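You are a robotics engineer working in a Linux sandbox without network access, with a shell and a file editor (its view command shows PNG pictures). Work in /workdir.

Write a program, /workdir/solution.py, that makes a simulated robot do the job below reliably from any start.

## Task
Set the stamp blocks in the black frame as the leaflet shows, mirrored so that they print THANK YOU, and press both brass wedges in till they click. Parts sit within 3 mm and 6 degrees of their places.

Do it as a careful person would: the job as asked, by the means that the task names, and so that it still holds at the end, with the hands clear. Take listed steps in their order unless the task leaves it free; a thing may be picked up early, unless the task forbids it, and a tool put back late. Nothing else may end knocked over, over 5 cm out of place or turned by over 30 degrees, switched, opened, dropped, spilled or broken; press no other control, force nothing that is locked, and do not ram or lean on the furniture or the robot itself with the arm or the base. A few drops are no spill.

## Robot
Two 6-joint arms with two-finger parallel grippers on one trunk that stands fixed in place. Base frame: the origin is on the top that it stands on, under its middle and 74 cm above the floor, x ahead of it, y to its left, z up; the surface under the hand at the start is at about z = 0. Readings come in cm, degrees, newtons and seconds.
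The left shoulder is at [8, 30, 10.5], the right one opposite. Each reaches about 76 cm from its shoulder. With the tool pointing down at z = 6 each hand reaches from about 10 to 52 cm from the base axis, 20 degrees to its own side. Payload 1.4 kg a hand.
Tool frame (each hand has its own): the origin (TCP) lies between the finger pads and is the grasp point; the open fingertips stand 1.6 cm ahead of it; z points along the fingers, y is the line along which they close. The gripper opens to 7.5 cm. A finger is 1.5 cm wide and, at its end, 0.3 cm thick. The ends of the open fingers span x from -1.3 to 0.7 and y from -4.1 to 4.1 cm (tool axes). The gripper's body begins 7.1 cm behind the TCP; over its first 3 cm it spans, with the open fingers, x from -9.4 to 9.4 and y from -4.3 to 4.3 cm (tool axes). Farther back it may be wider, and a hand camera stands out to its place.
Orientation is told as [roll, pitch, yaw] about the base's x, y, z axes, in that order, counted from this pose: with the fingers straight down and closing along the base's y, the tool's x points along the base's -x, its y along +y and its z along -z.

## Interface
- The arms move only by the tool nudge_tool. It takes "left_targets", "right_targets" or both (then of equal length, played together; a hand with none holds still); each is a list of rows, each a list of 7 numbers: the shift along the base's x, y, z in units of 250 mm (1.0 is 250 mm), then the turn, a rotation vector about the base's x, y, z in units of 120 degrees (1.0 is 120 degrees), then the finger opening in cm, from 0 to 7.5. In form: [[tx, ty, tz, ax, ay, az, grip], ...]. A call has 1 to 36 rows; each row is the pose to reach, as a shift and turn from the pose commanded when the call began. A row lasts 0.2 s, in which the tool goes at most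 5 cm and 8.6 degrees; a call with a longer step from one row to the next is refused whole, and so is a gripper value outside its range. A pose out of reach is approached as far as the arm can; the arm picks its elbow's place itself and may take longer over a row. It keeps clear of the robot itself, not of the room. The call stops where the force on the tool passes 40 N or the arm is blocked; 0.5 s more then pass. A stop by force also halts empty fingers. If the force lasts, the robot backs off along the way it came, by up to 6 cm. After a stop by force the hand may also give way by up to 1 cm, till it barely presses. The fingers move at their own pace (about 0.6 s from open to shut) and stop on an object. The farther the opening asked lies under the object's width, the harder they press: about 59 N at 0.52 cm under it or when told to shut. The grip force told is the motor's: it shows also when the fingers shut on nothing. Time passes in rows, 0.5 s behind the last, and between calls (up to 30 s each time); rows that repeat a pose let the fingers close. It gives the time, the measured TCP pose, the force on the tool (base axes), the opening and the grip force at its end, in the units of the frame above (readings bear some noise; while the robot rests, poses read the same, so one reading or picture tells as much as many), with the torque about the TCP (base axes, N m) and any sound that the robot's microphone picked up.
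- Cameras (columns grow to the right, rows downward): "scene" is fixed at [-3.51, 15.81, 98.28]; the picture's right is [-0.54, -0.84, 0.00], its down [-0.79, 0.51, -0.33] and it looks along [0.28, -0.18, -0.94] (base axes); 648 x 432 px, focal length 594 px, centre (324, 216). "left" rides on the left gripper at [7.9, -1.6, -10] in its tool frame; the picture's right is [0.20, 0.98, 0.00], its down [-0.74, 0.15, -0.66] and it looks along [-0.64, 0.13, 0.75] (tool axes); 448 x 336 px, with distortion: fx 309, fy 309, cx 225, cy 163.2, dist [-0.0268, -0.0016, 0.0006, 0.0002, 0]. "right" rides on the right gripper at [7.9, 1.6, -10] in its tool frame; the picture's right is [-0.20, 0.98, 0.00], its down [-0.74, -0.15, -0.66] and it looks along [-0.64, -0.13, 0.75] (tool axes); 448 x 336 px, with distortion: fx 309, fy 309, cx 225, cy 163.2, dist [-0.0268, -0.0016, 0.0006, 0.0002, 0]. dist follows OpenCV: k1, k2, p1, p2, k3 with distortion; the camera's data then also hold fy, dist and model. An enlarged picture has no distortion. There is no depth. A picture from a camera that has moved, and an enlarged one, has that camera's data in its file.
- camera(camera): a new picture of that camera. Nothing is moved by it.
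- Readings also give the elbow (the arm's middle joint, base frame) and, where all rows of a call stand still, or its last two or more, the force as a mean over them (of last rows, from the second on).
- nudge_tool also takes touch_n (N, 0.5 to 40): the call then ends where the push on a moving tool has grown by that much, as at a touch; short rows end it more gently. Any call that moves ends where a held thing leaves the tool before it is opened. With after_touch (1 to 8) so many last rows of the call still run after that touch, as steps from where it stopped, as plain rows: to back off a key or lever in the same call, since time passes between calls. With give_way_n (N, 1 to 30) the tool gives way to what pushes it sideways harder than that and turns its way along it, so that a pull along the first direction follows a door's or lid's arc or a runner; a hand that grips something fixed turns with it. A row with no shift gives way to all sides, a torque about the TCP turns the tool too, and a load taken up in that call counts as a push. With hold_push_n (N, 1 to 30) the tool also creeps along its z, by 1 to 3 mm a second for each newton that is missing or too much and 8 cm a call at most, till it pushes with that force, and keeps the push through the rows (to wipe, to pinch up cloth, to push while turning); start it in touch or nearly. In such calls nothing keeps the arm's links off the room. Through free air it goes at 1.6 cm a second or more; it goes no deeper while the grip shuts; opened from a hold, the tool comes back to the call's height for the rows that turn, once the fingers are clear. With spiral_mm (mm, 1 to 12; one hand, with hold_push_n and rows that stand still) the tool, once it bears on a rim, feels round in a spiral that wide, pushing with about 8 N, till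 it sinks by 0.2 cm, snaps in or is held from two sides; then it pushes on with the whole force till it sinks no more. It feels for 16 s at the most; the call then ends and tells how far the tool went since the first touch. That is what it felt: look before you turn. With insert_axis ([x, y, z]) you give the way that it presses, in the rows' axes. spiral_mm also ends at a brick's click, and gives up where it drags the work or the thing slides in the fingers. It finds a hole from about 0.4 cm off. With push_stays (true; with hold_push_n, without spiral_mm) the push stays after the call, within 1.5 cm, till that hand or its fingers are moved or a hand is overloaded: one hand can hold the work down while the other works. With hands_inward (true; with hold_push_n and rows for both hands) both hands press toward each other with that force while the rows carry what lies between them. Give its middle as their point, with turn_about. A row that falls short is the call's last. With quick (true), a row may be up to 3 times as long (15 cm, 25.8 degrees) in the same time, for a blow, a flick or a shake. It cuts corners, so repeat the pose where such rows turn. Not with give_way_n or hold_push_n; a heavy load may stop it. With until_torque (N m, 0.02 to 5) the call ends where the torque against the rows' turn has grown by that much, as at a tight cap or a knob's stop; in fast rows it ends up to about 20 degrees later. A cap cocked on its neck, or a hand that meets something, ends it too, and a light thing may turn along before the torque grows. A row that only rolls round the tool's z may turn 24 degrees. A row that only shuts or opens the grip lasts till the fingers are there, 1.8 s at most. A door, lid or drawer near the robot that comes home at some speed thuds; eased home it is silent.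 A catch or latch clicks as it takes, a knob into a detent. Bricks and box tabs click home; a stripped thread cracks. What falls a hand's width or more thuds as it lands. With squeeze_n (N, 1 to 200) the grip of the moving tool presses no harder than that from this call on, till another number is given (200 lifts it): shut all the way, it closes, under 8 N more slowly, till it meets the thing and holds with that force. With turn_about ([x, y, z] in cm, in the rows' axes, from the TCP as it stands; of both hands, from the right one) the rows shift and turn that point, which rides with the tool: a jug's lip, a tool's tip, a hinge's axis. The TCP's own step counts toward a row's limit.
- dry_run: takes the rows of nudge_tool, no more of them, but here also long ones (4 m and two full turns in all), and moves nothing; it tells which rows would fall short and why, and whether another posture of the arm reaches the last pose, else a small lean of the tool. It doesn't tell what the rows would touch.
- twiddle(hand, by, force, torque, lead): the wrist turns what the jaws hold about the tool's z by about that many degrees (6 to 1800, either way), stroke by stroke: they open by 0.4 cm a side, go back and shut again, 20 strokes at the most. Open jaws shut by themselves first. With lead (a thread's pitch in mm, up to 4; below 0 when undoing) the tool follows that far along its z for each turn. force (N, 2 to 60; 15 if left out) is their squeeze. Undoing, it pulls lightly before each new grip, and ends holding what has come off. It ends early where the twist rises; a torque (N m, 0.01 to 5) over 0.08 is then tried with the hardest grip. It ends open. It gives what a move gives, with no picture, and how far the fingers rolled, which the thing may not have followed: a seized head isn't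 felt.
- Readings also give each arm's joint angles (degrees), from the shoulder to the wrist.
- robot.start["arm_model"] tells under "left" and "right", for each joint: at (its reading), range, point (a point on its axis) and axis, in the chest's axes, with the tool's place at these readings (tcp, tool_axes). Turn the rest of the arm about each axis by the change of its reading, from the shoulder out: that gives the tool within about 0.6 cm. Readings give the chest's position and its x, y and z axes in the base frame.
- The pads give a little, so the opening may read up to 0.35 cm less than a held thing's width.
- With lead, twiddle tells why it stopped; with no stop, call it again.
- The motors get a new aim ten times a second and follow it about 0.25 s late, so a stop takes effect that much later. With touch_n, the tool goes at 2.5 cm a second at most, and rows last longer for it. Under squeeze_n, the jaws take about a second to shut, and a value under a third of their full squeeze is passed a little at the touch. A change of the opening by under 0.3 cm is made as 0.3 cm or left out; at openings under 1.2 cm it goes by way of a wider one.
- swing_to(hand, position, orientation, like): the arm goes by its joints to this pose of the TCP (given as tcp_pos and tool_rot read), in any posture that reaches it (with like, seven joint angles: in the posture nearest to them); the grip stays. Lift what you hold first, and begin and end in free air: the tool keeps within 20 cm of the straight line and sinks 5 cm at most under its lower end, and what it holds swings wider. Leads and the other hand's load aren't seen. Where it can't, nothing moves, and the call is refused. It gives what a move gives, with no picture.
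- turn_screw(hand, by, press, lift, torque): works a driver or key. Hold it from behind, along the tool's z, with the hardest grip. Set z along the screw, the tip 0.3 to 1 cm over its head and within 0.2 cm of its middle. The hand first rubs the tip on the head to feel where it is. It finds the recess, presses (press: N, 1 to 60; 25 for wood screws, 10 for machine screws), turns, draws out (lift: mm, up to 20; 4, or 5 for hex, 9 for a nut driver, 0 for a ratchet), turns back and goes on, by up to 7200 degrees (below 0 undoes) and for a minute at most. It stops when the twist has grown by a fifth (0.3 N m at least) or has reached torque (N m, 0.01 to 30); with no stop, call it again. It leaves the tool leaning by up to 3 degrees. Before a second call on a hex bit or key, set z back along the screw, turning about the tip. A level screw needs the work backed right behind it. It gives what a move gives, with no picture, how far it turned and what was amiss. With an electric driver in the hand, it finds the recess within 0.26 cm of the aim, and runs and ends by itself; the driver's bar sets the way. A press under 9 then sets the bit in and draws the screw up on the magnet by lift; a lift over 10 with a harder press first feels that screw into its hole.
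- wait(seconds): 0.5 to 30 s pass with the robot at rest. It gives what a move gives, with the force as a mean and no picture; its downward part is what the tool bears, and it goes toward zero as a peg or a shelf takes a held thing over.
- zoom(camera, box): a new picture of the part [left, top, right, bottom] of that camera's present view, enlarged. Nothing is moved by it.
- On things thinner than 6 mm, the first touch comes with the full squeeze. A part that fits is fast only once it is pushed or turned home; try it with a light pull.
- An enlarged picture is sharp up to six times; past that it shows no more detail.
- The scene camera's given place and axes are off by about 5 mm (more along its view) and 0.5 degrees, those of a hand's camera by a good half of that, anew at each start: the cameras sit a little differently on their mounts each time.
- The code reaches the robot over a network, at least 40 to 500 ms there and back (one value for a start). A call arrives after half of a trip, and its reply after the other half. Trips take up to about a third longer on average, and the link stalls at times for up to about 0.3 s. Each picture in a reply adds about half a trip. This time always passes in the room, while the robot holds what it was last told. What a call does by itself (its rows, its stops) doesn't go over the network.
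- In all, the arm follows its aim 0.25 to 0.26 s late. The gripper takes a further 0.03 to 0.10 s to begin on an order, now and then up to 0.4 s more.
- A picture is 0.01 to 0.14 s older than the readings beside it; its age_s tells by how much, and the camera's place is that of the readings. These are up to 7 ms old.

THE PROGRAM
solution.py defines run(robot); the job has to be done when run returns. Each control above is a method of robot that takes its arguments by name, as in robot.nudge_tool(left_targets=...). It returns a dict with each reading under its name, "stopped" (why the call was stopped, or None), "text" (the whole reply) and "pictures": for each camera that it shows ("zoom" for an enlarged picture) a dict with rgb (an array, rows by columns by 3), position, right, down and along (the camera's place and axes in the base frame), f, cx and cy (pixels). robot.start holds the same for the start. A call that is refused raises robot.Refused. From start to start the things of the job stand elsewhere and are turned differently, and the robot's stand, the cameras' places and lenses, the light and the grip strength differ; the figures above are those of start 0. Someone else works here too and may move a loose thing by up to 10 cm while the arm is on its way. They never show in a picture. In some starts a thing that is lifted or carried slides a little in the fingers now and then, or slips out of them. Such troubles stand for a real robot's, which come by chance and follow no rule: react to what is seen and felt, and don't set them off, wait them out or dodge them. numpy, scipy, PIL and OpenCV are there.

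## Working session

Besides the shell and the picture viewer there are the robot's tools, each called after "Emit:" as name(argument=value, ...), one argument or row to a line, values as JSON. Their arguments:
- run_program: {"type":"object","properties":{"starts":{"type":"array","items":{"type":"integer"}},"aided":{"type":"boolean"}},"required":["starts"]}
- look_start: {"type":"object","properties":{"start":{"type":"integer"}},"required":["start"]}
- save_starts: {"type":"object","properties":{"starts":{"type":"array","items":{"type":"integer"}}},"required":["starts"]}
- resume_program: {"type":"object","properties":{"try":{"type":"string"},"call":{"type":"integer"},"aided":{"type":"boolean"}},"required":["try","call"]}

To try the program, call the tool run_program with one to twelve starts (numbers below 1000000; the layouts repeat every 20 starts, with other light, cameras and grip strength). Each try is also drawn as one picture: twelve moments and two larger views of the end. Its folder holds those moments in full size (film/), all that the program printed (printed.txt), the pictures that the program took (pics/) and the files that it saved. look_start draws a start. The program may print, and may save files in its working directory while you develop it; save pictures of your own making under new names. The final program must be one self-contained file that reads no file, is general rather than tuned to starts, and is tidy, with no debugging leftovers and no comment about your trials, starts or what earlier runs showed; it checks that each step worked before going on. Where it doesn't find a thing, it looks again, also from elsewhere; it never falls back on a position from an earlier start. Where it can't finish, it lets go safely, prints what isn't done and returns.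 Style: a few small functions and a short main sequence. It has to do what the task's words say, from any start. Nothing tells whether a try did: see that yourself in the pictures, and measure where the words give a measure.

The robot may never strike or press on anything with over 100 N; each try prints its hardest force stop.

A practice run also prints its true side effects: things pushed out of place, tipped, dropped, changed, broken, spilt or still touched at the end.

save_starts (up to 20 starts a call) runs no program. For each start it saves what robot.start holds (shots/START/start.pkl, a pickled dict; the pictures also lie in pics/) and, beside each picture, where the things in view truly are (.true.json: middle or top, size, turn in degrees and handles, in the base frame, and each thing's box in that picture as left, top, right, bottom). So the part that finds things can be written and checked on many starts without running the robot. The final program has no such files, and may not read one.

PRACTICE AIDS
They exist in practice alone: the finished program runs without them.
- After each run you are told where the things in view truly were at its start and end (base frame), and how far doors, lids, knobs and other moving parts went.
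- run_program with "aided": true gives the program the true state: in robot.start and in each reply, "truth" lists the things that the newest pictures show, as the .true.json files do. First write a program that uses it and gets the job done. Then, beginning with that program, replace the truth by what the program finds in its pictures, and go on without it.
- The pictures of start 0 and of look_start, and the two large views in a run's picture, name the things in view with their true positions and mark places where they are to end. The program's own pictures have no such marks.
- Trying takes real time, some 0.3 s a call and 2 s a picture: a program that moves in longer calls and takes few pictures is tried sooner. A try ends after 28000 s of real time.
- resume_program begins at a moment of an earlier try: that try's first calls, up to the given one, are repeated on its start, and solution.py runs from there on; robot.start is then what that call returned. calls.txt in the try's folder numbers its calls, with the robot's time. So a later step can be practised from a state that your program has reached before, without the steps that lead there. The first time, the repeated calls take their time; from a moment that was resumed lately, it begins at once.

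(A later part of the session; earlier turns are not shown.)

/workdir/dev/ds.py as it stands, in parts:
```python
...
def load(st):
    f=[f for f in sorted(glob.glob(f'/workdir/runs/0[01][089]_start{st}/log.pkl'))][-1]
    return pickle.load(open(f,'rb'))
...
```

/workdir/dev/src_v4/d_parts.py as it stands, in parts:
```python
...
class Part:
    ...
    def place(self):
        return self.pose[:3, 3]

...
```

Emit:
run_program(
  starts=[2,6,7,13,14,15,16,17,18,19,100,101],
  aided=true,
)

```text
start 2: the program ran to its end; ended at 1137 s after 511 calls; force stops 0; side effects: none; picture: runs/019_start2/film.png
truly, at the start (base frame, cm): letter block middle [34.8, 3.8, 1.9], turned 37.0 degrees; letter block middle [42.9, 20.1, 1.3], turned 135.0 degrees; letter block middle [43.2, 10.7, 1.3], turned -52.0 degrees; letter block middle [13.2, 24.6, 0.8], turned 157.0 degrees; letter block middle [24.8, 16.9, 1.9], turned -23.0 degrees; flower block middle [16.1, -13.1, 1.9], turned -89.0 degrees; letter block middle [29.6, 24.6, 1.9], turned 93.0 degrees; letter block middle [24.0, -9.1, 1.9], turned 175.0 degrees; brass wedge middle [14.6, 28.4, 0.9], turned 157.0 degrees; brass wedge middle [38.8, 28.6, 1.0], turned 90.0 degrees; leaflet middle [57.9, 8.4, 13.3], turned -84.0 degrees; craft mat middle [27.5, 4.0, 0.3], turned -90.0 degrees; stamp frame middle [26.0, 4.0, 1.7], turned -90.0 degrees
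truly, at the end (base frame, cm): letter block middle [28.2, 8.0, 2.9], turned -90.0 degrees; letter block middle [28.2, 6.4, 2.9], turned -90.0 degrees; letter block middle [28.2, 4.8, 2.9], turned -90.0 degrees; letter block middle [28.2, 3.2, 2.9], turned -90.0 degrees; letter block middle [28.2, 1.6, 2.9], turned -90.0 degrees; flower block middle [23.9, 8.0, 2.9], turned -90.0 degrees; letter block middle [23.9, 6.4, 2.9], turned -90.0 degrees; letter block middle [23.9, 4.8, 2.9], turned -90.0 degrees; letter block middle [23.8, 3.2, 2.9], turned -90.0 degrees; heart block middle [23.8, 1.6, 2.9], turned -90.0 degrees; brass wedge middle [28.2, 0.0, 2.8], turned -91.0 degrees; brass wedge middle [23.9, 0.0, 2.8], turned -91.0 degrees; stamp frame middle [26.0, 4.1, 1.7], turned -90.0 degrees; craft mat middle [27.5, 4.0, 0.3], turned -90.0 degrees; leaflet middle [57.9, 8.4, 13.3], turned -84.0 degrees

start 6: the program ran to its end; ended at 1831 s after 674 calls; force stops 0; side effects: none; picture: runs/019_start6/film.png
truly, at the start (base frame, cm): letter block middle [37.4, -12.0, 1.3], turned -106.0 degrees; letter block middle [32.2, 10.4, 1.9], turned 139.0 degrees; letter block middle [30.3, -2.6, 1.9], turned -24.0 degrees; letter block middle [20.3, 18.4, 1.9], turned 122.0 degrees; letter block middle [15.7, 22.7, 1.9], turned -129.0 degrees; flower block middle [7.9, -18.2, 1.0], turned 97.0 degrees; letter block middle [27.0, 7.8, 1.9], turned -102.0 degrees; letter block middle [16.7, -10.0, 1.9], turned -51.0 degrees; letter block middle [21.5, -24.1, 1.9], turned 169.0 degrees; heart block middle [31.9, -26.6, 0.8], turned 135.0 degrees; brass wedge middle [11.4, 20.1, 1.3], turned -142.0 degrees; brass wedge middle [15.0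, 11.7, 1.3], turned -45.0 degrees; leaflet middle [52.8, -2.9, 13.3], turned -98.0 degrees; craft mat middle [22.5, -1.0, 0.3], turned -90.0 degrees; stamp frame middle [21.0, -1.0, 1.7], turned -90.0 degrees
truly, at the end (base frame, cm): letter block middle [23.2, 3.0, 2.9], turned -90.0 degrees; letter block middle [23.2, 1.4, 2.9], turned -90.0 degrees; letter block middle [23.2, -0.2, 2.9], turned -90.0 degrees; letter block middle [23.2, -1.8, 2.9], turned -90.0 degrees; letter block middle [23.2, -3.4, 2.9], turned -90.0 degrees; flower block middle [7.9, -18.2, 1.0], turned 97.0 degrees; letter block middle [27.0, 7.8, 1.9], turned -102.0 degrees; letter block middle [16.7, -10.0, 1.9], turned -51.0 degrees; letter block middle [21.5, -24.1, 1.9], turned 168.0 degrees; heart block middle [31.9, -26.6, 0.8], turned 135.0 degrees; brass wedge middle [23.1, -5.0, 2.8], turned -89.0 degrees; brass wedge middle [15.0, 11.7, 1.3], turned -45.0 degrees; stamp frame middle [21.0, -1.0, 1.7], turned -90.0 degrees; craft mat middle [22.5, -1.0, 0.3], turned -90.0 degrees
flower: the hand was stopped
flower: the hand was stopped
flower: the hand was stopped
flower: the hand was stopped
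flower: the hand was stopped
flower: the hand was stopped
flower: the hand was stopped
flower: the hand was stopped
flower: the part cannot be made out
flower: the hand was stopped
flower: the hand was stopped
flower: the hand was stopped
flower: the hand was stopped
flower: the part cannot be made out
flower: the hand was stopped
flower: the hand was stopped
Not done: flower, U, O, Y, heart, wedge (the flower could not be set)

start 7: the program ran to its end; ended at 896 s after 465 calls; force stops 0; side effects: none; picture: runs/019_start7/film.png
truly, at the start (base frame, cm): letter block middle [46.9, -18.5, 1.3], turned 177.0 degrees; letter block middle [41.4, -15.2, 1.9], turned -136.0 degrees; letter block middle [42.9, 6.6, 1.9], turned 43.0 degrees; letter block middle [20.9, 18.5, 1.9], turned 156.0 degrees; letter block middle [32.8, 21.8, 1.9], turned -125.0 degrees; flower block middle [29.8, 14.3, 1.9], turned 69.0 degrees; letter block middle [40.1, 14.4, 1.9], turned -81.0 degrees; letter block middle [39.7, -26.3, 1.5], turned 10.0 degrees; letter block middle [27.1, 9.6, 1.9], turned 87.0 degrees; heart block middle [31.5, -9.7, 1.9], turned 2.0 degrees; brass wedge middle [44.5, 21.4, 1.3], turned -1.0 degrees; brass wedge middle [24.9, 21.3, 1.3], turned -145.0 degrees; leaflet middle [60.1, -7.8, 13.3], turned -87.0 degrees; stamp frame middle [31.0, -1.0, 1.7], turned -90.0 degrees; craft mat middle [32.5, -1.0, 0.3], turned -90.0 degrees
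truly, at the end (base frame, cm): letter block middle [33.1, 3.0, 2.9], turned -90.0 degrees; letter block middle [33.1, 1.4, 2.9], turned -90.0 degrees; letter block middle [33.1, -0.2, 2.9], turned -90.0 degrees; letter block middle [33.1, -1.8, 2.9], turned -90.0 degrees; letter block middle [33.1, -3.4, 2.9], turned -90.0 degrees; flower block middle [28.8, 3.0, 2.9], turned 90.0 degrees; letter block middle [28.8, 1.4, 2.9], turned -90.0 degrees; letter block middle [28.8, -0.2, 2.9], turned -90.0 degrees; letter block middle [28.8, -1.8, 2.9], turned -90.0 degrees; heart block middle [28.8, -3.4, 2.9], turned -90.0 degrees; brass wedge middle [28.8, -5.0, 2.8], turned -90.0 degrees; brass wedge middle [33.1, -5.0, 2.8], turned -90.0 degrees; stamp frame middle [31.0, -1.0, 1.7], turned -90.0 degrees; craft mat middle [32.5, -1.0, 0.3], turned -90.0 degrees

start 13: the program ran to its end; ended at 1143 s after 502 calls; force stops 0; side effects: none; picture: runs/019_start13/film.png
truly, at the start (base frame, cm): letter block middle [40.6, 1.5, 1.9], turned 143.0 degrees; letter block middle [47.8, -15.2, 0.8], turned 84.0 degrees; letter block middle [35.3, -10.5, 1.9], turned 135.0 degrees; letter block middle [34.1, 8.3, 1.9], turned 32.0 degrees; letter block middle [39.1, 27.4, 1.3], turned 72.0 degrees; flower block middle [42.0, -24.9, 1.9], turned 137.0 degrees; letter block middle [46.7, 13.3, 1.3], turned -116.0 degrees; letter block middle [23.3, 11.8, 1.9], turned -10.0 degrees; letter block middle [31.6, -22.1, 1.9], turned -9.0 degrees; heart block middle [28.0, -15.3, 1.9], turned 81.0 degrees; brass wedge middle [29.4, 24.1, 0.9], turned 90.0 degrees; brass wedge middle [23.3, -10.1, 1.3], turned 69.0 degrees; stamp frame middle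 [31.0, -1.0, 1.7], turned -90.0 degrees; craft mat middle [32.5, -1.0, 0.3], turned -90.0 degrees; leaflet middle [59.6, -0.3, 13.3], turned -91.0 degrees
truly, at the end (base frame, cm): letter block middle [33.1, 3.0, 2.9], turned -90.0 degrees; letter block middle [33.1, 1.4, 2.9], turned -90.0 degrees; letter block middle [33.1, -0.2, 2.9], turned -90.0 degrees; letter block middle [33.1, -1.8, 2.9], turned -90.0 degrees; letter block middle [33.1, -3.4, 2.9], turned -90.0 degrees; flower block middle [28.8, 3.0, 2.9], turned -90.0 degrees; letter block middle [28.8, 1.4, 2.9], turned -90.0 degrees; letter block middle [28.8, -0.2, 2.9], turned 90.0 degrees; letter block middle [28.8, -1.8, 2.9], turned -90.0 degrees; heart block middle [28.8, -3.4, 2.9], turned -90.0 degrees; brass wedge middle [33.1, -5.0, 2.8], turned -90.0 degrees; brass wedge middle [28.8, -5.0, 2.8], turned -91.0 degrees; stamp frame middle [31.0, -0.9, 1.7], turned -90.0 degrees; craft mat middle [32.5, -1.0, 0.3], turned -90.0 degrees
wedge: the part cannot be set down there
wedge: the part has slipped out of the fingers

start 14: the program ran to its end; ended at 1034 s after 517 calls; force stops 0; side effects: none; picture: runs/019_start14/film.png
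truly, at the start (base frame, cm): letter block middle [38.6, 10.1, 1.9], turned 140.0 degrees; letter block middle [40.4, 5.0, 1.6], turned -127.0 degrees; letter block middle [40.9, -7.7, 1.3], turned 174.0 degrees; letter block middle [24.8, 16.2, 1.9], turned -95.0 degrees; letter block middle [21.0, -18.9, 1.9], turned -113.0 degrees; flower block middle [17.4, 6.0, 1.9], turned 162.0 degrees; letter block middle [39.3, -13.5, 1.9], turned -116.0 degrees; letter block middle [16.2, -20.8, 1.9], turned 81.0 degrees; heart block middle [27.3, -17.7, 1.9], turned -79.0 degrees; brass wedge middle [24.3, 8.5, 1.3], turned 37.0 degrees; brass wedge middle [19.3, 17.2, 1.3], turned 16.0 degrees; craft mat middle [27.5, -6.0, 0.3], turned -90.0 degrees; stamp frame middle [26.0, -6.0, 1.7], turned -90.0 degrees; leaflet middle [55.1, -0.6, 13.3], turned -96.0 degrees
truly, at the end (base frame, cm): letter block middle [28.1, -2.0, 2.9], turned -90.0 degrees; letter block middle [28.1, -3.6, 2.9], turned -90.0 degrees; letter block middle [28.1, -5.2, 2.9], turned -90.0 degrees; letter block middle [28.1, -6.8, 2.9], turned -90.0 degrees; letter block middle [28.1, -8.4, 2.9], turned -90.0 degrees; flower block middle [23.8, -2.0, 2.9], turned -90.0 degrees; letter block middle [23.8, -3.6, 2.9], turned -90.0 degrees; letter block middle [23.8, -5.2, 2.9], turned -90.0 degrees; letter block middle [23.8, -6.8, 2.9], turned -90.0 degrees; heart block middle [23.8, -8.4, 2.9], turned -90.0 degrees; brass wedge middle [28.1, -10.0, 2.8], turned -90.0 degrees; brass wedge middle [23.8, -10.0, 2.8], turned -89.0 degrees; stamp frame middle [26.0, -5.9, 1.7], turned -90.0 degrees; craft mat middle [27.5, -6.0, 0.3], turned -90.0 degrees
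A: the part is not where it was
wedge: the part has slipped out of the fingers
wedge: the part is not where it was
wedge: the part is not where it was
wedge: the part is not where it was

start 15: the program ran to its end; ended at 1001 s after 499 calls; force stops 2, the hardest at 42 N; side effects: none; picture: runs/019_start15/film.png
truly, at the start (base frame, cm): letter block middle [36.3, -15.9, 1.9], turned 74.0 degrees; letter block middle [34.9, 5.8, 1.9], turned -143.0 degrees; letter block middle [45.5, -25.5, 1.3], turned -173.0 degrees; letter block middle [23.5, 5.9, 1.9], turned 130.0 degrees; letter block middle [21.6, -20.2, 1.9], turned -178.0 degrees; flower block middle [31.1, -18.2, 1.9], turned -92.0 degrees; letter block middle [40.2, 6.1, 1.9], turned -175.0 degrees; letter block middle [23.8, -9.9, 1.9], turned 33.0 degrees; letter block middle [44.9, -31.8, 0.8], turned -78.0 degrees; heart block middle [26.4, -22.4, 1.9], turned -20.0 degrees; brass wedge middle [28.6, 7.6, 1.3], turned -68.0 degrees; brass wedge middle [31.2, 16.3, 1.3], turned 133.0 degrees; stamp frame middle [31.0, -6.0, 1.7], turned -90.0 degrees; craft mat middle [32.5, -6.0, 0.3], turned -90.0 degrees; leaflet middle [61.8, -0.2, 13.3], turned -100.0 degrees
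truly, at the end (base frame, cm): letter block middle [33.1, -2.0, 2.9], turned -90.0 degrees; letter block middle [33.2, -3.6, 2.9], turned -90.0 degrees; letter block middle [33.1, -5.2, 2.9], turned -90.0 degrees; letter block middle [33.1, -6.8, 2.9], turned -90.0 degrees; letter block middle [33.1, -8.4, 2.9], turned -90.0 degrees; flower block middle [28.9, -2.0, 2.9], turned -90.0 degrees; letter block middle [28.8, -3.6, 2.9], turned -90.0 degrees; letter block middle [28.8, -5.2, 2.9], turned -90.0 degrees; letter block middle [28.8, -6.8, 2.9], turned -90.0 degrees; heart block middle [28.8, -8.4, 2.9], turned -90.0 degrees; brass wedge middle [28.8, -10.0, 2.8], turned -88.0 degrees; brass wedge middle [33.1, -10.0, 2.8], turned -90.0 degrees; stamp frame middle [31.0, -5.9, 1.7], turned -90.0 degrees; craft mat middle [32.5, -6.0, 0.3], turned -90.0 degrees
H: the part has slid in the fingers
wedge: the hand was stopped
wedge: the hand was stopped

start 16: the program ran to its end; ended at 1042 s after 537 calls; force stops 0; side effects: none; picture: runs/019_start16/film.png
truly, at the start (base frame, cm): letter block middle [40.6, -10.5, 1.9], turned 28.0 degrees; letter block middle [43.8, -3.5, 1.9], turned -32.0 degrees; letter block middle [36.3, 18.3, 1.9], turned 93.0 degrees; letter block middle [27.5, 35.1, 1.0], turned 24.0 degrees; letter block middle [18.4, 30.3, 1.0], turned 82.0 degrees; flower block middle [28.3, -7.4, 1.9], turned -33.0 degrees; letter block middle [42.5, 15.2, 1.9], turned 48.0 degrees; letter block middle [31.2, 22.3, 1.9], turned -74.0 degrees; letter block middle [18.3, -6.8, 0.8], turned -157.0 degrees; heart block middle [32.8, -13.6, 1.9], turned -107.0 degrees; brass wedge middle [20.0, -0.8, 1.1],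 turned -175.0 degrees; brass wedge middle [24.2, 24.0, 1.3], turned 88.0 degrees; stamp frame middle [31.0, 9.0, 1.7], turned -90.0 degrees; craft mat middle [32.5, 9.0, 0.3], turned -90.0 degrees; leaflet middle [61.6, 9.0, 13.3], turned -91.0 degrees
truly, at the end (base frame, cm): letter block middle [33.1, 13.0, 2.9], turned -90.0 degrees; letter block middle [33.1, 11.4, 2.9], turned -90.0 degrees; letter block middle [33.1, 9.8, 2.9], turned -90.0 degrees; letter block middle [33.1, 8.2, 2.9], turned -90.0 degrees; letter block middle [33.1, 6.6, 2.9], turned -90.0 degrees; flower block middle [28.9, 13.0, 2.9], turned -90.0 degrees; letter block middle [28.9, 11.4, 2.9], turned -90.0 degrees; letter block middle [28.8, 9.8, 2.9], turned -90.0 degrees; letter block middle [28.8, 8.2, 2.9], turned -90.0 degrees; heart block middle [28.8, 6.6, 2.9], turned -90.0 degrees; brass wedge middle [28.8, 5.0, 2.8], turned -91.0 degrees; brass wedge middle [33.1, 5.0, 2.8], turned -90.0 degrees; stamp frame middle [31.0, 9.1, 1.7], turned -90.0 degrees; craft mat middle [32.5, 9.0, 0.3], turned -90.0 degrees
H: the part cannot be set down there

start 17: the program ran to its end; ended at 957 s after 468 calls; force stops 1, the hardest at 40 N; side effects: none; picture: runs/019_start17/film.png
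truly, at the start (base frame, cm): letter block middle [39.3, -6.9, 1.9], turned -173.0 degrees; letter block middle [42.4, -22.6, 1.9], turned 109.0 degrees; letter block middle [31.0, 20.5, 1.9], turned -152.0 degrees; flower block middle [33.1, -24.6, 1.9], turned 21.0 degrees; letter block middle [39.1, 17.3, 1.9], turned -177.0 degrees; letter block middle [22.9, -11.6, 1.9], turned -83.0 degrees; letter block middle [23.5, -18.9, 1.9], turned -29.0 degrees; heart block middle [28.0, -18.6, 1.9], turned 30.0 degrees; brass wedge middle [24.3, 22.3, 1.3], turned 20.0 degrees; brass wedge middle [33.7, -11.7, 1.3], turned -42.0 degrees; stamp frame middle [31.0, -1.0, 1.7], turned -90.0 degrees; craft mat middle [32.5, -1.0, 0.3], turned -90.0 degrees; leaflet middle [59.3, 3.5, 13.3], turned -87.0 degrees
truly, at the end (base frame, cm): letter block middle [33.1, 3.0, 2.9], turned -90.0 degrees; letter block middle [33.1, 1.4, 2.9], turned -90.0 degrees; letter block middle [33.1, -0.2, 2.9], turned -90.0 degrees; letter block middle [33.1, -1.8, 2.9], turned -90.0 degrees; letter block middle [33.1, -3.4, 2.9], turned -90.0 degrees; flower block middle [28.8, 3.0, 2.9], turned 90.0 degrees; letter block middle [28.8, 1.4, 2.9], turned -90.0 degrees; letter block middle [28.8, -0.2, 2.9], turned -90.0 degrees; letter block middle [28.8, -1.8, 2.9], turned -90.0 degrees; heart block middle [28.8, -3.4, 2.9], turned -90.0 degrees; brass wedge middle [33.1, -5.1, 2.8], turned -91.0 degrees; brass wedge middle [28.8, -5.0, 2.8], turned -88.0 degrees; stamp frame middle [31.0, -1.0, 1.7], turned -90.0 degrees; craft mat middle [32.5, -1.0, 0.3], turned -90.0 degrees
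wedge: the hand was stopped

start 18: the program ran to its end; ended at 999 s after 459 calls; force stops 1, the hardest at 43 N; side effects: none; picture: runs/019_start18/film.png
truly, at the start (base frame, cm): letter block middle [32.8, -7.8, 1.9], turned 162.0 degrees; letter block middle [28.6, 7.6, 1.9], turned 159.0 degrees; letter block middle [31.1, 15.2, 1.9], turned 114.0 degrees; letter block middle [18.2, 16.7, 1.9], turned -112.0 degrees; letter block middle [16.9, 11.8, 1.9], turned 19.0 degrees; flower block middle [18.3, -9.5, 1.9], turned -86.0 degrees; letter block middle [37.1, -3.1, 1.3], turned -142.0 degrees; letter block middle [23.7, 18.0, 1.9], turned 97.0 degrees; letter block middle [15.0, -11.2, 1.9], turned 173.0 degrees; brass wedge middle [20.1, -18.7, 1.3], turned -81.0 degrees; brass wedge middle [10.6, 9.9, 1.3], turned -145.0 degrees; leaflet middle [52.0, 2.5, 13.3], turned -96.0 degrees; craft mat middle [22.5, -1.0, 0.3], turned -90.0 degrees; stamp frame middle [21.0, -1.0, 1.7], turned -90.0 degrees
truly, at the end (base frame, cm): letter block middle [23.1, 3.0, 2.9], turned -90.0 degrees; letter block middle [23.2, 1.4, 2.9], turned -90.0 degrees; letter block middle [23.2, -0.2, 2.9], turned -90.0 degrees; letter block middle [23.1, -1.8, 2.9], turned -90.0 degrees; letter block middle [23.1, -3.4, 2.9], turned -90.0 degrees; flower block middle [18.9, 3.0, 2.9], turned -90.0 degrees; letter block middle [18.9, 1.4, 2.9], turned -90.0 degrees; letter block middle [18.9, -0.2, 2.9], turned -90.0 degrees; letter block middle [18.8, -1.8, 2.9], turned -90.0 degrees; heart block middle [18.8, -3.4, 2.9], turned -90.0 degrees; brass wedge middle [23.1, -5.0, 2.8], turned -88.0 degrees; brass wedge middle [18.8, -5.0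, 2.8], turned -91.0 degrees; stamp frame middle [21.0, -0.9, 1.7], turned -90.0 degrees; craft mat middle [22.5, -1.0, 0.3], turned -90.0 degrees; leaflet middle [52.0, 2.5, 13.3], turned -96.0 degrees
wedge: the hand was stopped

start 19: the program ran to its end; ended at 1375 s after 583 calls; force stops 1, the hardest at 41 N; side effects: none; picture: runs/019_start19/film.png
truly, at the start (base frame, cm): letter block middle [33.6, 13.3, 1.9], turned -79.0 degrees; letter block middle [34.0, -4.0, 1.9], turned 89.0 degrees; letter block middle [35.7, 9.0, 1.9], turned -165.0 degrees; letter block middle [26.0, 15.9, 1.9], turned -16.0 degrees; letter block middle [28.9, 8.3, 1.9], turned 33.0 degrees; flower block middle [25.4, -18.8, 1.9], turned 73.0 degrees; letter block middle [35.9, 17.0, 1.9], turned -75.0 degrees; letter block middle [18.6, -9.8, 1.9], turned 168.0 degrees; heart block middle [21.3, -14.9, 1.9], turned -32.0 degrees; brass wedge middle [15.1, -17.4, 1.1], turned 180.0 degrees; brass wedge middle [27.3, 21.9, 1.3], turned 143.0 degrees; leaflet middle [53.1, 0.3, 13.3], turned -85.0 degrees; craft mat middle [27.5, -1.0, 0.3], turned -90.0 degrees; stamp frame middle [26.0, -1.0, 1.7], turned -90.0 degrees
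truly, at the end (base frame, cm): letter block middle [28.1, 3.0, 2.9], turned -90.0 degrees; letter block middle [28.1, 1.4, 2.9], turned -90.0 degrees; letter block middle [28.1, -0.2, 2.9], turned -90.0 degrees; letter block middle [28.1, -1.8, 2.9], turned -90.0 degrees; letter block middle [28.1, -3.4, 2.9], turned -90.0 degrees; flower block middle [23.8, 3.0, 2.9], turned 90.0 degrees; letter block middle [23.8, 1.4, 2.9], turned -90.0 degrees; letter block middle [23.8, -0.2, 2.9], turned -90.0 degrees; letter block middle [23.8, -1.8, 2.9], turned -90.0 degrees; heart block middle [23.8, -3.4, 2.9], turned -90.0 degrees; brass wedge middle [28.1, -5.0, 2.8], turned -90.0 degrees; brass wedge middle [23.8, -5.0, 2.8], turned -89.0 degrees; stamp frame middle [25.9, -1.0, 1.7], turned -90.0 degrees; craft mat middle [27.5, -1.0, 0.3], turned -90.0 degrees
wedge: the part has slipped out of the fingers
wedge: the hand was stopped

start 100: the program ran to its end; ended at 1551 s after 794 calls; force stops 0; side effects: none; picture: runs/019_start100/film.png
truly, at the start (base frame, cm): letter block middle [36.7, -5.6, 1.9], turned -54.0 degrees; letter block middle [34.1, 2.4, 1.9], turned -87.0 degrees; letter block middle [43.3, -20.1, 1.3], turned 151.0 degrees; letter block middle [18.1, -0.9, 1.9], turned 25.0 degrees; letter block middle [21.8, 18.0, 1.9], turned -170.0 degrees; flower block middle [27.5, -24.1, 1.9], turned 175.0 degrees; letter block middle [33.0, 9.8, 1.9], turned 106.0 degrees; letter block middle [34.0, -23.9, 1.9], turned -107.0 degrees; letter block middle [18.5, 4.7, 1.9], turned 103.0 degrees; heart block middle [12.7, -16.4, 0.8], turned -3.0 degrees; brass wedge middle [18.1, 13.7, 1.3], turned 66.0 degrees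; brass wedge middle [28.5, 22.5, 1.3], turned 24.0 degrees; leaflet middle [55.8, 7.2, 13.3], turned -97.0 degrees; craft mat middle [27.5, -1.0, 0.3], turned -90.0 degrees; stamp frame middle [26.0, -1.0, 1.7], turned -90.0 degrees
truly, at the end (base frame, cm): letter block middle [28.1, 3.0, 2.9], turned -90.0 degrees; letter block middle [28.1, 1.4, 2.9], turned -90.0 degrees; letter block middle [28.1, -0.2, 2.9], turned -90.0 degrees; letter block middle [28.1, -1.8, 2.9], turned -90.0 degrees; letter block middle [28.1, -3.5, 2.9], turned -88.0 degrees; flower block middle [23.8, 3.0, 2.9], turned -90.0 degrees; letter block middle [23.8, 1.4, 2.9], turned -90.0 degrees; letter block middle [23.8, -0.2, 2.9], turned -90.0 degrees; letter block middle [23.8, -1.8, 2.9], turned -90.0 degrees; heart block middle [23.8, -3.4, 2.9], turned -90.0 degrees; brass wedge middle [28.1, -5.1, 2.8], turned -89.0 degrees; brass wedge middle [23.8, -5.1, 2.8], turned -89.0 degrees; stamp frame middle [25.9, -1.0, 1.7], turned -90.0 degrees; craft mat middle [27.5, -1.0, 0.3], turned -90.0 degrees; leaflet middle [55.8, 7.2, 13.3], turned -97.0 degrees
K: dropped
N: dropped
A: dropped
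A: the part is not where it was
H: dropped
T: dropped
wedge: dropped
wedge: the part did not go into the channel
flower: dropped

start 101: the program ran to its end; ended at 2424 s after 1047 calls; force stops 0; side effects: none; picture: runs/019_start101/film.png
truly, at the start (base frame, cm): letter block middle [39.6, 6.2, 1.9], turned 109.0 degrees; letter block middle [39.7, -19.7, 1.9], turned 135.0 degrees; letter block middle [46.0, 15.8, 1.3], turned 139.0 degrees; letter block middle [26.3, 20.5, 1.9], turned -53.0 degrees; letter block middle [31.8, 21.9, 1.9], turned 94.0 degrees; flower block middle [22.5, 14.0, 1.9], turned 8.0 degrees; letter block middle [42.0, -4.8, 1.9], turned 131.0 degrees; letter block middle [40.1, -24.3, 1.9], turned 131.0 degrees; letter block middle [31.6, 8.5, 1.9], turned 92.0 degrees; heart block middle [34.3, -20.6, 1.9], turned 125.0 degrees; brass wedge middle [45.4, 22.5, 1.0], turned -13.0 degrees; brass wedge middle [29.2, 14.9, 1.3], turned 54.0 degrees; stamp frame middle [31.0, -1.0, 1.7], turned -90.0 degrees; craft mat middle [32.5, -1.0, 0.3], turned -90.0 degrees; leaflet middle [61.4, -5.1, 13.3], turned -99.0 degrees
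truly, at the end (base frame, cm): letter block middle [33.1, 3.0, 2.9], turned -90.0 degrees; letter block middle [33.1, 1.4, 2.9], turned -90.0 degrees; letter block middle [33.1, -0.2, 2.9], turned -90.0 degrees; letter block middle [33.1, -1.8, 2.9], turned -90.0 degrees; letter block middle [33.1, -3.4, 2.9], turned -90.0 degrees; flower block middle [28.8, 3.0, 2.9], turned -90.0 degrees; letter block middle [28.8, 1.4, 2.9], turned -90.0 degrees; letter block middle [28.8, -0.2, 2.9], turned -90.0 degrees; letter block middle [28.8, -1.8, 2.9], turned -90.0 degrees; heart block middle [28.8, -3.4, 2.9], turned -90.0 degrees; brass wedge middle [33.1, -5.0, 2.8], turned -90.0 degrees; brass wedge middle [28.8, -5.0, 2.8], turned -90.0 degrees; stamp frame middle [31.0, -0.9, 1.7], turned -90.0 degrees; craft mat middle [32.5, -1.0, 0.3], turned -90.0 degrees
K: dropped
N: dropped
N: it was not found
N: it was not found
A: dropped
A: it was not found
H: dropped
H: it was not found
H: it was not found
H: it was not found
T: dropped
wedge: dropped
flower: dropped
flower: it was not found
```

```bash
cd /workdir
awk '/==== advance flower/,0' runs/019_start6/dbg.txt | cut -c1-330 | head -70
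```

```text
 266   590  ==== advance flower cpu 61
 266   590    examine None? [  8.41 -18.56   1.  ] up[-0. -1.  0.] ev[ 0.    0.   -1.7  -1.89]
 269   595     measure known m 1.51 sh 0.77 None? [  8.42 -18.61   1.  ] up[-0. -1. -0.] ev[ 0.    0.   -2.17 -2.42] err [ 0.02 -0.05  0.  ] yaw 97/97.0 tilt 90/90
 272   603     measure known m 2.31 sh 1.00 None? [  8.39 -18.59   1.  ] up[-0.  1. -0.] ev[ 1.13  1.12 -2.42 -2.17] err [-0.01 -0.02  0.  ] yaw 97/97.0 tilt 90/90
 276   614     measure known m 2.14 sh 1.00 None? [  8.41 -18.66   1.  ] up[-0.  1.  0.] ev[ 1.13  1.12 -4.28 -3.85] err [ 0.01 -0.09  0.  ] yaw -83/97.0 tilt 90/90
 276   614    survey
 285   631     measure new m -0.38 sh 1.00 [19.6  -6.94  1.4 ] err [1.17 4.19 1.9 ] yaw 89/-51.0 tilt 21/0
 318   721    examine None? [  8.41 -18.66   1.  ] up[-0.  1.  0.] ev[ 1.13  1.12 -4.28 -3.85]
 321   729     measure known m 2.24 sh 1.00 None? [  8.44 -18.53   1.  ] up[0. 1. 0.] ev[ 1.13  1.12 -4.8  -4.25] err [0.05 0.03 0.  ] yaw -83/97.0 tilt 90/90
 325   741     measure known m 2.16 sh 1.00 None? [  8.41 -18.65   1.  ] up[-0.  1.  0.] ev[ 1.13  1.12 -6.   -5.11] err [ 0.01 -0.08  0.  ] yaw -83/97.0 tilt 90/90
 328   745     measure known m 1.49 sh 1.00 None? [  8.47 -18.62   1.  ] up[0. 1. 0.] ev[ 1.13  1.12 -7.78 -6.74] err [ 0.07 -0.06  0.  ] yaw -82/97.0 tilt 90/90
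 328   745    take None? [  8.47 -18.62   1.  ] up[0. 1. 0.] ev[ 1.13  1.12 -7.78 -6.74]
 328   745     grip left lean -22 pad [ 0.03  0.58 -0.16] axis 0 [-77.  35.  85.  42. -16.  91.]
 332   763     measure known m 1.32 sh 1.00 None? [  8.38 -18.57   1.  ] up[0. 1. 0.] ev[ 1.13  1.12 -7.78 -6.74] err [-0.02 -0.01  0.  ] yaw -83/97.0 tilt 90/90
 332   763     grip left lean -22 pad [ 0.03  0.58 -0.16] axis 0 [-78.  35.  85.  42. -15.  90.]
 334   771      TEXT left hand out of reach, approached as far as the arm can: row 2 (row 2: the arm would meet the robot's body; short by 1.2 cm and 0.0 degrees)
 334   771      TROUBLE in nudge the hand was stopped
 334   771    examine None? [  8.38 -18.57   1.  ] up[0. 1. 0.] ev[ 1.13  1.12 -7.78 -6.74]
 338   784     measure known m 1.80 sh 1.00 None? [  8.36 -18.62   1.  ] up[0. 1. 0.] ev[ 1.13  1.12 -7.78 -6.74] err [-0.04 -0.06  0.  ] yaw -82/97.0 tilt 90/90
 342   797     measure known m 2.25 sh 1.00 None? [  8.46 -18.59   1.  ] up[-0.  1.  0.] ev[ 1.13  1.12 -9.6  -8.43] err [ 0.06 -0.02  0.  ] yaw -83/97.0 tilt 90/90
 345   803     measure known m 2.20 sh 1.00 None? [  8.4  -18.65   1.  ] up[-0.  1.  0.] ev[  1.13   1.12 -11.43  -9.82] err [ 0.   -0.09  0.  ] yaw -83/97.0 tilt 90/90
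 345   803    survey
 365   853     measure new m -0.63 sh 0.81 [ 35.83 -17.54   1.4 ] err [3.93 9.72 0.2 ] yaw 91/135.0 tilt 90/90
 381   893     measure new m -1.47 sh 0.61 [19.22 -7.06  1.4 ] err [-4.36 -0.04  0.  ] yaw 90/-89.0 tilt 23/0
 389   913    examine None? [  8.4  -18.65   1.  ] up[-0.  1.  0.] ev[  1.13   1.12 -11.43  -9.82]
 393   923     measure known m 1.77 sh 1.00 None? [  8.41 -18.57   1.  ] up[ 0.  1. -0.] ev[  1.13   1.12 -11.43  -9.82] err [ 0.01 -0.    0.  ] yaw -83/97.0 tilt 90/90
 396   930     measure known m 1.98 sh 1.00 None? [  8.44 -18.65   1.  ] up[-0.  1.  0.] ev[  1.13   1.12 -13.34 -11.49] err [ 0.04 -0.09 -0.  ] yaw -83/97.0 tilt 90/90
 399   935     measure known m 1.95 sh 1.00 None? [  8.42 -18.65   1.  ] up[ 0.  1. -0.] ev[  1.13   1.12 -15.15 -13.03] err [ 0.02 -0.09  0.  ] yaw -83/97.0 tilt 90/90
 399   935    take None? [  8.42 -18.65   1.  ] up[ 0.  1. -0.] ev[  1.13   1.12 -15.15 -13.03]
 399   935     grip left lean 42 pad [ 0.03  0.46 -0.39] axis 0 [-78.  37.  80.  50. -41. -97.]
 404   958     measure new m -0.40 sh 1.00 [  9.77 -18.98   1.4 ] err [2.47 1.11 0.59] yaw 138/97.0 tilt 71/90
 405   958     measure known m 1.34 sh 1.00 None? [  8.54 -18.56   1.  ] up[ 0.  1. -0.] ev[  1.13   1.12 -17.11 -14.74] err [ 0.14 -0.    0.  ] yaw -82/97.0 tilt 90/90
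 405   958     grip left lean 42 pad [ 0.03  0.46 -0.39] axis 0 [-78.  37.  81.  49. -41. -96.]
 407   968      TEXT left hand out of reach, approached as far as the arm can: row 1 (row 1: the arm would meet the robot's body; short by 0.3 cm and 1.0 degrees)
 407   968      TROUBLE in nudge the hand was stopped
 407   968    examine None? [  8.54 -18.56   1.  ] up[ 0.  1. -0.] ev[  1.13   1.12 -17.11 -14.74]
 412   984     measure known m 2.26 sh 1.00 None? [  8.43 -18.63   1.  ] up[-0.  1.  0.] ev[  1.13   1.12 -18.86 -16.32] err [ 0.03 -0.06  0.  ] yaw -83/97.0 tilt 90/90
 415   990     measure known m 2.34 sh 1.00 None? [  8.44 -18.57   1.  ] up[ 0.  1. -0.] ev[  1.13   1.12 -19.28 -16.63] err [ 0.04 -0.01  0.  ] yaw -83/97.0 tilt 90/90
 418   996     measure known m 1.58 sh 1.00 None? [  8.38 -18.6    1.  ] up[ 0.  1. -0.] ev[  1.13   1.12 -19.28 -16.63] err [-0.02 -0.04 -0.  ] yaw -83/97.0 tilt 90/90
 418   996    survey
 427  1018     measure new m 0.67 sh 1.00 heart [ 32.41 -26.65   0.8 ] up[-1.  0.  0.] ev[ 2.07  1.52 -1.09 -1.56] err [ 0.1   0.19 -0.  ] yaw -84/135.0 tilt 90/90
 430  1022     measure new m -1.41 sh 0.69 [19.23 -6.46  1.4 ] err [-4.25  0.26 -0.01] yaw -93/-89.0 tilt 127/0
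 437  1039     measure new m 1.37 sh 1.00 None? [  8.41 -18.68   1.  ] up[-0.  1. -0.] ev[  1.13   1.12 -21.33 -18.21] err [ 0.21 -0.09 -0.  ] yaw 96/97.0 tilt 90/90
 465  1110     measure new m -0.31 sh 1.00 [ 4.83 31.6   1.4 ] err [-10.14  20.92  -0.1 ] yaw 26/-45.0 tilt 0/90
 467  1118    examine None? [  8.41 -18.68   1.  ] up[-0.  1. -0.] ev[  1.13   1.12 -21.33 -18.21]
 470  1126     measure known m 2.41 sh 1.00 None? [  8.47 -18.54   1.  ] up[0. 1. 0.] ev[  1.13   1.12 -22.65 -19.15] err [0.07 0.02 0.  ] yaw -83/97.0 tilt 90/90
 474  1137     measure known m 2.05 sh 1.00 None? [  8.39 -18.57   1.  ] up[ 0.  1. -0.] ev[  1.59   1.58 -22.65 -19.15] err [-0.01 -0.01  0.  ] yaw -82/97.0 tilt 90/90
 477  1146     measure known m 2.06 sh 1.00 None? [  8.46 -18.62   1.  ] up[ 0.  1. -0.] ev[  1.59   1.58 -24.47 -20.82] err [ 0.05 -0.05 -0.  ] yaw -83/97.0 tilt 90/90
 477  1146    take None? [  8.46 -18.62   1.  ] up[ 0.  1. -0.] ev[  1.59   1.58 -24.47 -20.82]
 477  1146     grip left lean -22 pad [ 0.03  0.58 -0.16] axis 0 [-77.  35.  85.  42. -16.  90.]
 481  1165     measure known m 1.26 sh 1.00 None? [  8.38 -18.57   1.  ] up[0. 1. 0.] ev[  1.59   1.58 -24.47 -20.82] err [-0.02 -0.01  0.  ] yaw -83/97.0 tilt 90/90
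 481  1165     grip left lean -22 pad [ 0.03  0.58 -0.16] axis 0 [-78.  35.  86.  42. -15.  90.]
 483  1174      TEXT left hand out of reach, approached as far as the arm can: row 2 (row 2: the arm would meet the robot's body; short by 1.3 cm and 1.0 degrees)
 483  1174      TROUBLE in nudge the hand was stopped
 483  1174    examine None? [  8.38 -18.57   1.  ] up[0. 1. 0.] ev[  1.59   1.58 -24.47 -20.82]
 486  1178     measure known m 1.91 sh 1.00 None? [  8.38 -18.6    1.  ] up[0. 1. 0.] ev[  1.59   1.58 -25.51 -21.65] err [-0.02 -0.03 -0.  ] yaw -83/97.0 tilt 90/90
 490  1188     measure known m 2.33 sh 1.00 None? [  8.45 -18.59   1.  ] up[ 0.  1. -0.] ev[  1.59   1.58 -26.88 -22.72] err [ 0.05 -0.03  0.  ] yaw -83/97.0 tilt 90/90
 494  1201     measure known m 2.00 sh 1.00 None? [  8.44 -18.57   1.  ] up[ 0.  1. -0.] ev[  1.59   1.58 -27.93 -23.56] err [ 0.04 -0.01 -0.  ] yaw -83/97.0 tilt 90/90
 494  1201    survey
 507  1230     measure new m -0.31 sh 1.00 [ 15.5  -26.53   1.4 ] err [-6.4  -1.96 -1.1 ] yaw -96/168.0 tilt 90/0
 539  1315    examine None? [  8.44 -18.57   1.  ] up[ 0.  1. -0.] ev[  1.59   1.58 -27.93 -23.56]
 542  1322     measure known m 1.88 sh 1.00 None? [  8.42 -18.57   1.  ] up[0. 1. 0.] ev[  1.59   1.58 -27.93 -23.56] err [ 0.02 -0.    0.  ] yaw -83/97.0 tilt 90/90
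 545  1326     measure known m 1.67 sh 0.92 None? [  8.45 -18.55   1.  ] up[ 0.  1. -0.] ev[  1.59   1.58 -27.93 -23.56] err [0.05 0.02 0.  ] yaw -83/97.0 tilt 90/90
 549  1338     measure known m 0.81 sh 1.00 flower [  8.47 -18.46   1.21] up[ 0.   1.  -0.2] ev[  1.71   1.69 -27.93 -23.56] err [0.27 0.13 0.23] yaw 99/97.0 tilt 79/90
 549  1338    take flower [  8.47 -18.46   1.21] up[ 0.   1.  -0.2] ev[  1.71   1.69 -27.93 -23.56]
 549  1338     grip right lean -4 pad [ 0.02  0.68 -0.34] axis 0 [ 57. -17. 142.  63.   1. -28.]
 552  1348     measure known m 1.58 sh 1.00 flower [  8.38 -18.58   1.  ] up[ 0.  1. -0.] ev[  2.58   2.56 -27.93 -23.56] err [0.18 0.01 0.  ] yaw 98/97.0 tilt 90/90
 552  1348     grip right lean -15 pad [ 0.02  0.68 -0.34] axis 0 [ 50.  -7. 139.  64.   8. -20.]
 554  1357      TEXT right hand out of reach, approached as far as the arm can: row 3 (row 3: the arm would meet the robot's body; short by 0.4 cm and 3.0 degrees)
 554  1357      TROUBLE in nudge the hand was stopped
```

```bash
cd /workdir; awk '/==== advance flower/,0' runs/019_start6/dbg.txt | cut -c1-230 | grep -E "grip|TEXT|TROUBLE" | sed -n '9,80p'
```

```text
 477  1146     grip left lean -22 pad [ 0.03  0.58 -0.16] axis 0 [-77.  35.  85.  42. -16.  90.]
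 481  1165     grip left lean -22 pad [ 0.03  0.58 -0.16] axis 0 [-78.  35.  86.  42. -15.  90.]
 483  1174      TEXT left hand out of reach, approached as far as the arm can: row 2 (row 2: the arm would meet the robot's body; short by 1.3 cm and 1.0 degrees)
 483  1174      TROUBLE in nudge the hand was stopped
 549  1338     grip right lean -4 pad [ 0.02  0.68 -0.34] axis 0 [ 57. -17. 142.  63.   1. -28.]
 552  1348     grip right lean -15 pad [ 0.02  0.68 -0.34] axis 0 [ 50.  -7. 139.  64.   8. -20.]
 554  1357      TEXT right hand out of reach, approached as far as the arm can: row 3 (row 3: the arm would meet the robot's body; short by 0.4 cm and 3.0 degrees)
 554  1357      TROUBLE in nudge the hand was stopped
 554  1357     grip left lean 42 pad [ 0.03  0.46 -0.39] axis 0 [-78.  37.  81.  49. -41. -96.]
 560  1379     grip left lean 42 pad [ 0.03  0.46 -0.39] axis 0 [-78.  37.  81.  49. -41. -96.]
 562  1388      TEXT left hand out of reach, approached as far as the arm can: row 1 (row 1: the arm would meet the robot's body; short by 0.5 cm and 1.0 degrees)
 562  1388      TROUBLE in nudge the hand was stopped
 562  1388     grip right lean -11 pad [ 0.03  0.6  -0.  ] axis 0 [ 67. -12. 139.  66.  -9. -43.]
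 567  1407     grip right lean -11 pad [ 0.03  0.6  -0.  ] axis 0 [ 67. -12. 140.  66.  -9. -44.]
 569  1415      TEXT right hand out of reach, approached as far as the arm can: row 1 (row 1: the arm would meet the robot's body; short by 0.5 cm and 0.0 degrees)
 569  1415      TROUBLE in nudge the hand was stopped
 569  1415     grip left lean -22 pad [ 0.03  0.58 -0.16] axis 0 [-77.  35.  85.  43. -16.  90.]
 573  1430     grip left lean -22 pad [ 0.03  0.58 -0.16] axis 0 [-78.  35.  85.  42. -15.  90.]
 575  1440      TEXT left hand out of reach, approached as far as the arm can: row 1 (row 1: the arm would meet the robot's body; short by 0.5 cm and 0.0 degrees)
 575  1440      TROUBLE in nudge the hand was stopped
 575  1440     grip right lean -15 pad [ 0.02  0.68 -0.34] axis 0 [ 49.  -8. 139.  64.   8. -20.]
 579  1455     grip right lean 15 pad [ 0.02  0.   -0.  ] axis 0 [ 77. -30. 150.  59. -16. -48.]
 582  1464     grip right lean -15 pad [ 0.02  0.68 -0.34] axis 0 [ 49.  -7. 139.  64.   8. -20.]
 583  1472     TEXT right hand out of reach, approached as far as the arm can: row 4 (row 4: the arm would meet the robot's body; short by 0.2 cm and 8.0 degrees)
 583  1472     TROUBLE in nudge the hand was stopped
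 583  1472     grip left lean 42 pad [ 0.03  0.46 -0.39] axis 0 [-78.  37.  81.  50. -41. -97.]
 589  1491     grip right lean 15 pad [ 0.02  0.   -0.  ] axis 0 [ 76. -30. 150.  59. -16. -47.]
 595  1512     grip left lean 42 pad [ 0.03  0.46 -0.39] axis 0 [-78.  37.  81.  50. -41. -97.]
 601  1534     grip right lean 15 pad [ 0.02  0.   -0.  ] axis 0 [ 76. -30. 150.  59. -16. -47.]
 606  1555     grip left lean 42 pad [ 0.03  0.46 -0.39] axis 0 [-78.  37.  81.  50. -41. -97.]
 612  1576     TROUBLE in take the part cannot be made out
 612  1576     grip right lean 15 pad [ 0.02  0.   -0.  ] axis 0 [ 77. -30. 150.  59. -16. -47.]
 617  1598     grip right lean -11 pad [ 0.03  0.   -0.  ] axis 0 [ 67. -11. 141.  64.  -8. -44.]
 618  1605     TEXT right hand out of reach, approached as far as the arm can: row 3 (row 3: the arm would meet the robot's body; short by 0.6 cm and 7.0 degrees)
 618  1605     TROUBLE in nudge the hand was stopped
 618  1605     grip left lean -22 pad [ 0.03  0.58 -0.16] axis 0 [-78.  35.  85.  42. -15.  90.]
 622  1620     grip left lean -22 pad [ 0.03  0.58 -0.16] axis 0 [-78.  35.  85.  42. -15.  90.]
 624  1628      TEXT left hand out of reach, approached as far as the arm can: row 1 (row 1: the arm would meet the robot's body; short by 0.3 cm and 0.0 degrees)
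 624  1628      TROUBLE in nudge the hand was stopped
 624  1628     grip right lean -31 pad [-0.48  0.68  0.03] axis 2 [ 76.  16. 124.  76.  -1.  12.]
 628  1645     grip right lean -31 pad [-0.48  0.68  0.03] axis 2 [ 76.  16. 124.  75.  -1.  12.]
 630  1655      TEXT right hand out of reach, approached as far as the arm can: row 3 (row 3: the arm would meet the robot's body; short by 0.4 cm and 0.0 degrees)
 630  1655      TROUBLE in nudge the hand was stopped
 630  1655     grip right lean -15 pad [ 0.02  0.68 -0.34] axis 0 [ 49.  -8. 140.  64.   9. -20.]
 632  1665     TEXT right hand out of reach, approached as far as the arm can: row 16 (row 16: the arm would meet the robot's body; short by 0.4 cm and 2.0 degrees)
 632  1665     TROUBLE in nudge the hand was stopped
 632  1665     grip left lean 42 pad [ 0.03  0.46 -0.39] axis 0 [-78.  37.  80.  50. -41. -97.]
 638  1684     grip right lean 15 pad [ 0.02  0.   -0.  ] axis 0 [ 76. -30. 150.  59. -16. -47.]
 643  1706     grip left lean 42 pad [ 0.03  0.46 -0.39] axis 0 [-78.  37.  80.  50. -41. -97.]
 649  1727     grip right lean 15 pad [ 0.02  0.   -0.  ] axis 0 [ 76. -30. 150.  59. -16. -47.]
 654  1749     grip left lean 42 pad [ 0.03  0.46 -0.39] axis 0 [-78.  37.  81.  50. -41. -97.]
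 661  1770     TROUBLE in take the part cannot be made out
 661  1770     grip right lean 15 pad [ 0.02  0.   -0.  ] axis 0 [ 76. -30. 150.  59. -16. -47.]
 666  1792     grip right lean -11 pad [ 0.03  0.   -0.  ] axis 0 [ 67. -11. 141.  64.  -8. -44.]
 667  1800     TEXT right hand out of reach, approached as far as the arm can: row 3 (row 3: the arm would meet the robot's body; short by 0.4 cm and 5.0 degrees)
 667  1800     TROUBLE in nudge the hand was stopped
 667  1800     grip left lean -22 pad [ 0.03  0.58 -0.16] axis 0 [-78.  35.  85.  42. -15.  90.]
 671  1815     grip left lean -22 pad [ 0.03  0.58 -0.16] axis 0 [-78.  35.  85.  42. -15.  90.]
 673  1824      TEXT left hand out of reach, approached as far as the arm can: row 1 (row 1: the arm would meet the robot's body; short by 0.3 cm and 0.0 degrees)
 673  1824      TROUBLE in nudge the hand was stopped
 673  1824   TROUBLE in keep_trying the flower could not be set
```

```bash
cd /workdir; grep -n "^ *55[2-4]\b" runs/019_start6/calls.txt | cut -c1-600; head -3 runs/019_start6/calls.txt | cut -c1-300;  python3 - <<'EOF'
import pickle
S=pickle.load(open('/workdir/shots/6/start.pkl','rb'))
print(S['arm_model']['right']['point'][:2], S['arm_model']['left']['point'][:2], {k:v for k,v in S.items() if 'chest' in k})
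for st in range(20):
    S=pickle.load(open(f'/workdir/shots/{st}/start.pkl','rb')); print(st,S['arm_model']['right']['point'][0],S['arm_model']['left']['point'][0],end=' | ')
EOF
```

```text
552:552 1349.3 s zoom
553:553 1355.4 s nudge_tool
554:554 1357.0 s nudge_tool
1 2.9 s nudge_tool
2 5.8 s nudge_tool
3 6.2 s camera
[[6.0, -30.0, -4.09], [8.0, -29.99, 0.0]] [[6.0, 30.0, -4.09], [8.0, 29.98, 0.0]] {'chest position': [0.01, 0.0, 10.49], 'chest axes': [[1.0, 0.0, 0.0], [0.0, 1.0, 0.0], [0.0, 0.0, 1.0]]}
0 [6.0, -30.0, -4.09] [6.0, 30.0, -4.09] | 1 [6.0, -30.0, -4.09] [6.0, 30.0, -4.09] | 2 [6.0, -30.0, -4.09] [6.0, 30.0, -4.09] | 3 [6.0, -30.0, -4.09] [6.0, 30.0, -4.09] | 4 [6.0, -30.0, -4.09] [6.0, 30.0, -4.09] | 5 [6.0, -30.0, -4.09] [6.0, 30.0, -4.09] | 6 [6.0, -30.0, -4.09] [6.0, 30.0, -4.09] | 7 [6.0, -30.0, -4.09] [6.0, 30.0, -4.09] | 8 [6.0, -30.0, -4.09] [6.0, 30.0, -4.09] | 9 [6.0, -30.0, -4.09] [6.0, 30.0, -4.09] | 10 [6.0, -30.0, -4.09] [6.0, 30.0, -4.09] | 11 [6.0, -30.0, -4.09] [6.0, 30.0, -4.09] | 12 [6.0, -30.0, -4.09] [6.0, 30.0, -4.09] | 13 [6.0, -30.0, -4.09] [6.0, 30.0, -4.09] | 14 [6.0, -30.0, -4.09] [6.0, 30.0, -4.09] | 15 [6.0, -30.0, -4.09] [6.0, 30.0, -4.09] | 16 [6.0, -30.0, -4.09] [6.0, 30.0, -4.09] | 17 [6.0, -30.0, -4.09] [6.0, 30.0, -4.09] | 18 [6.0, -30.0, -4.09] [6.0, 30.0, -4.09] | 19 [6.0, -30.0, -4.09] [6.0, 30.0, -4.09] | 
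```

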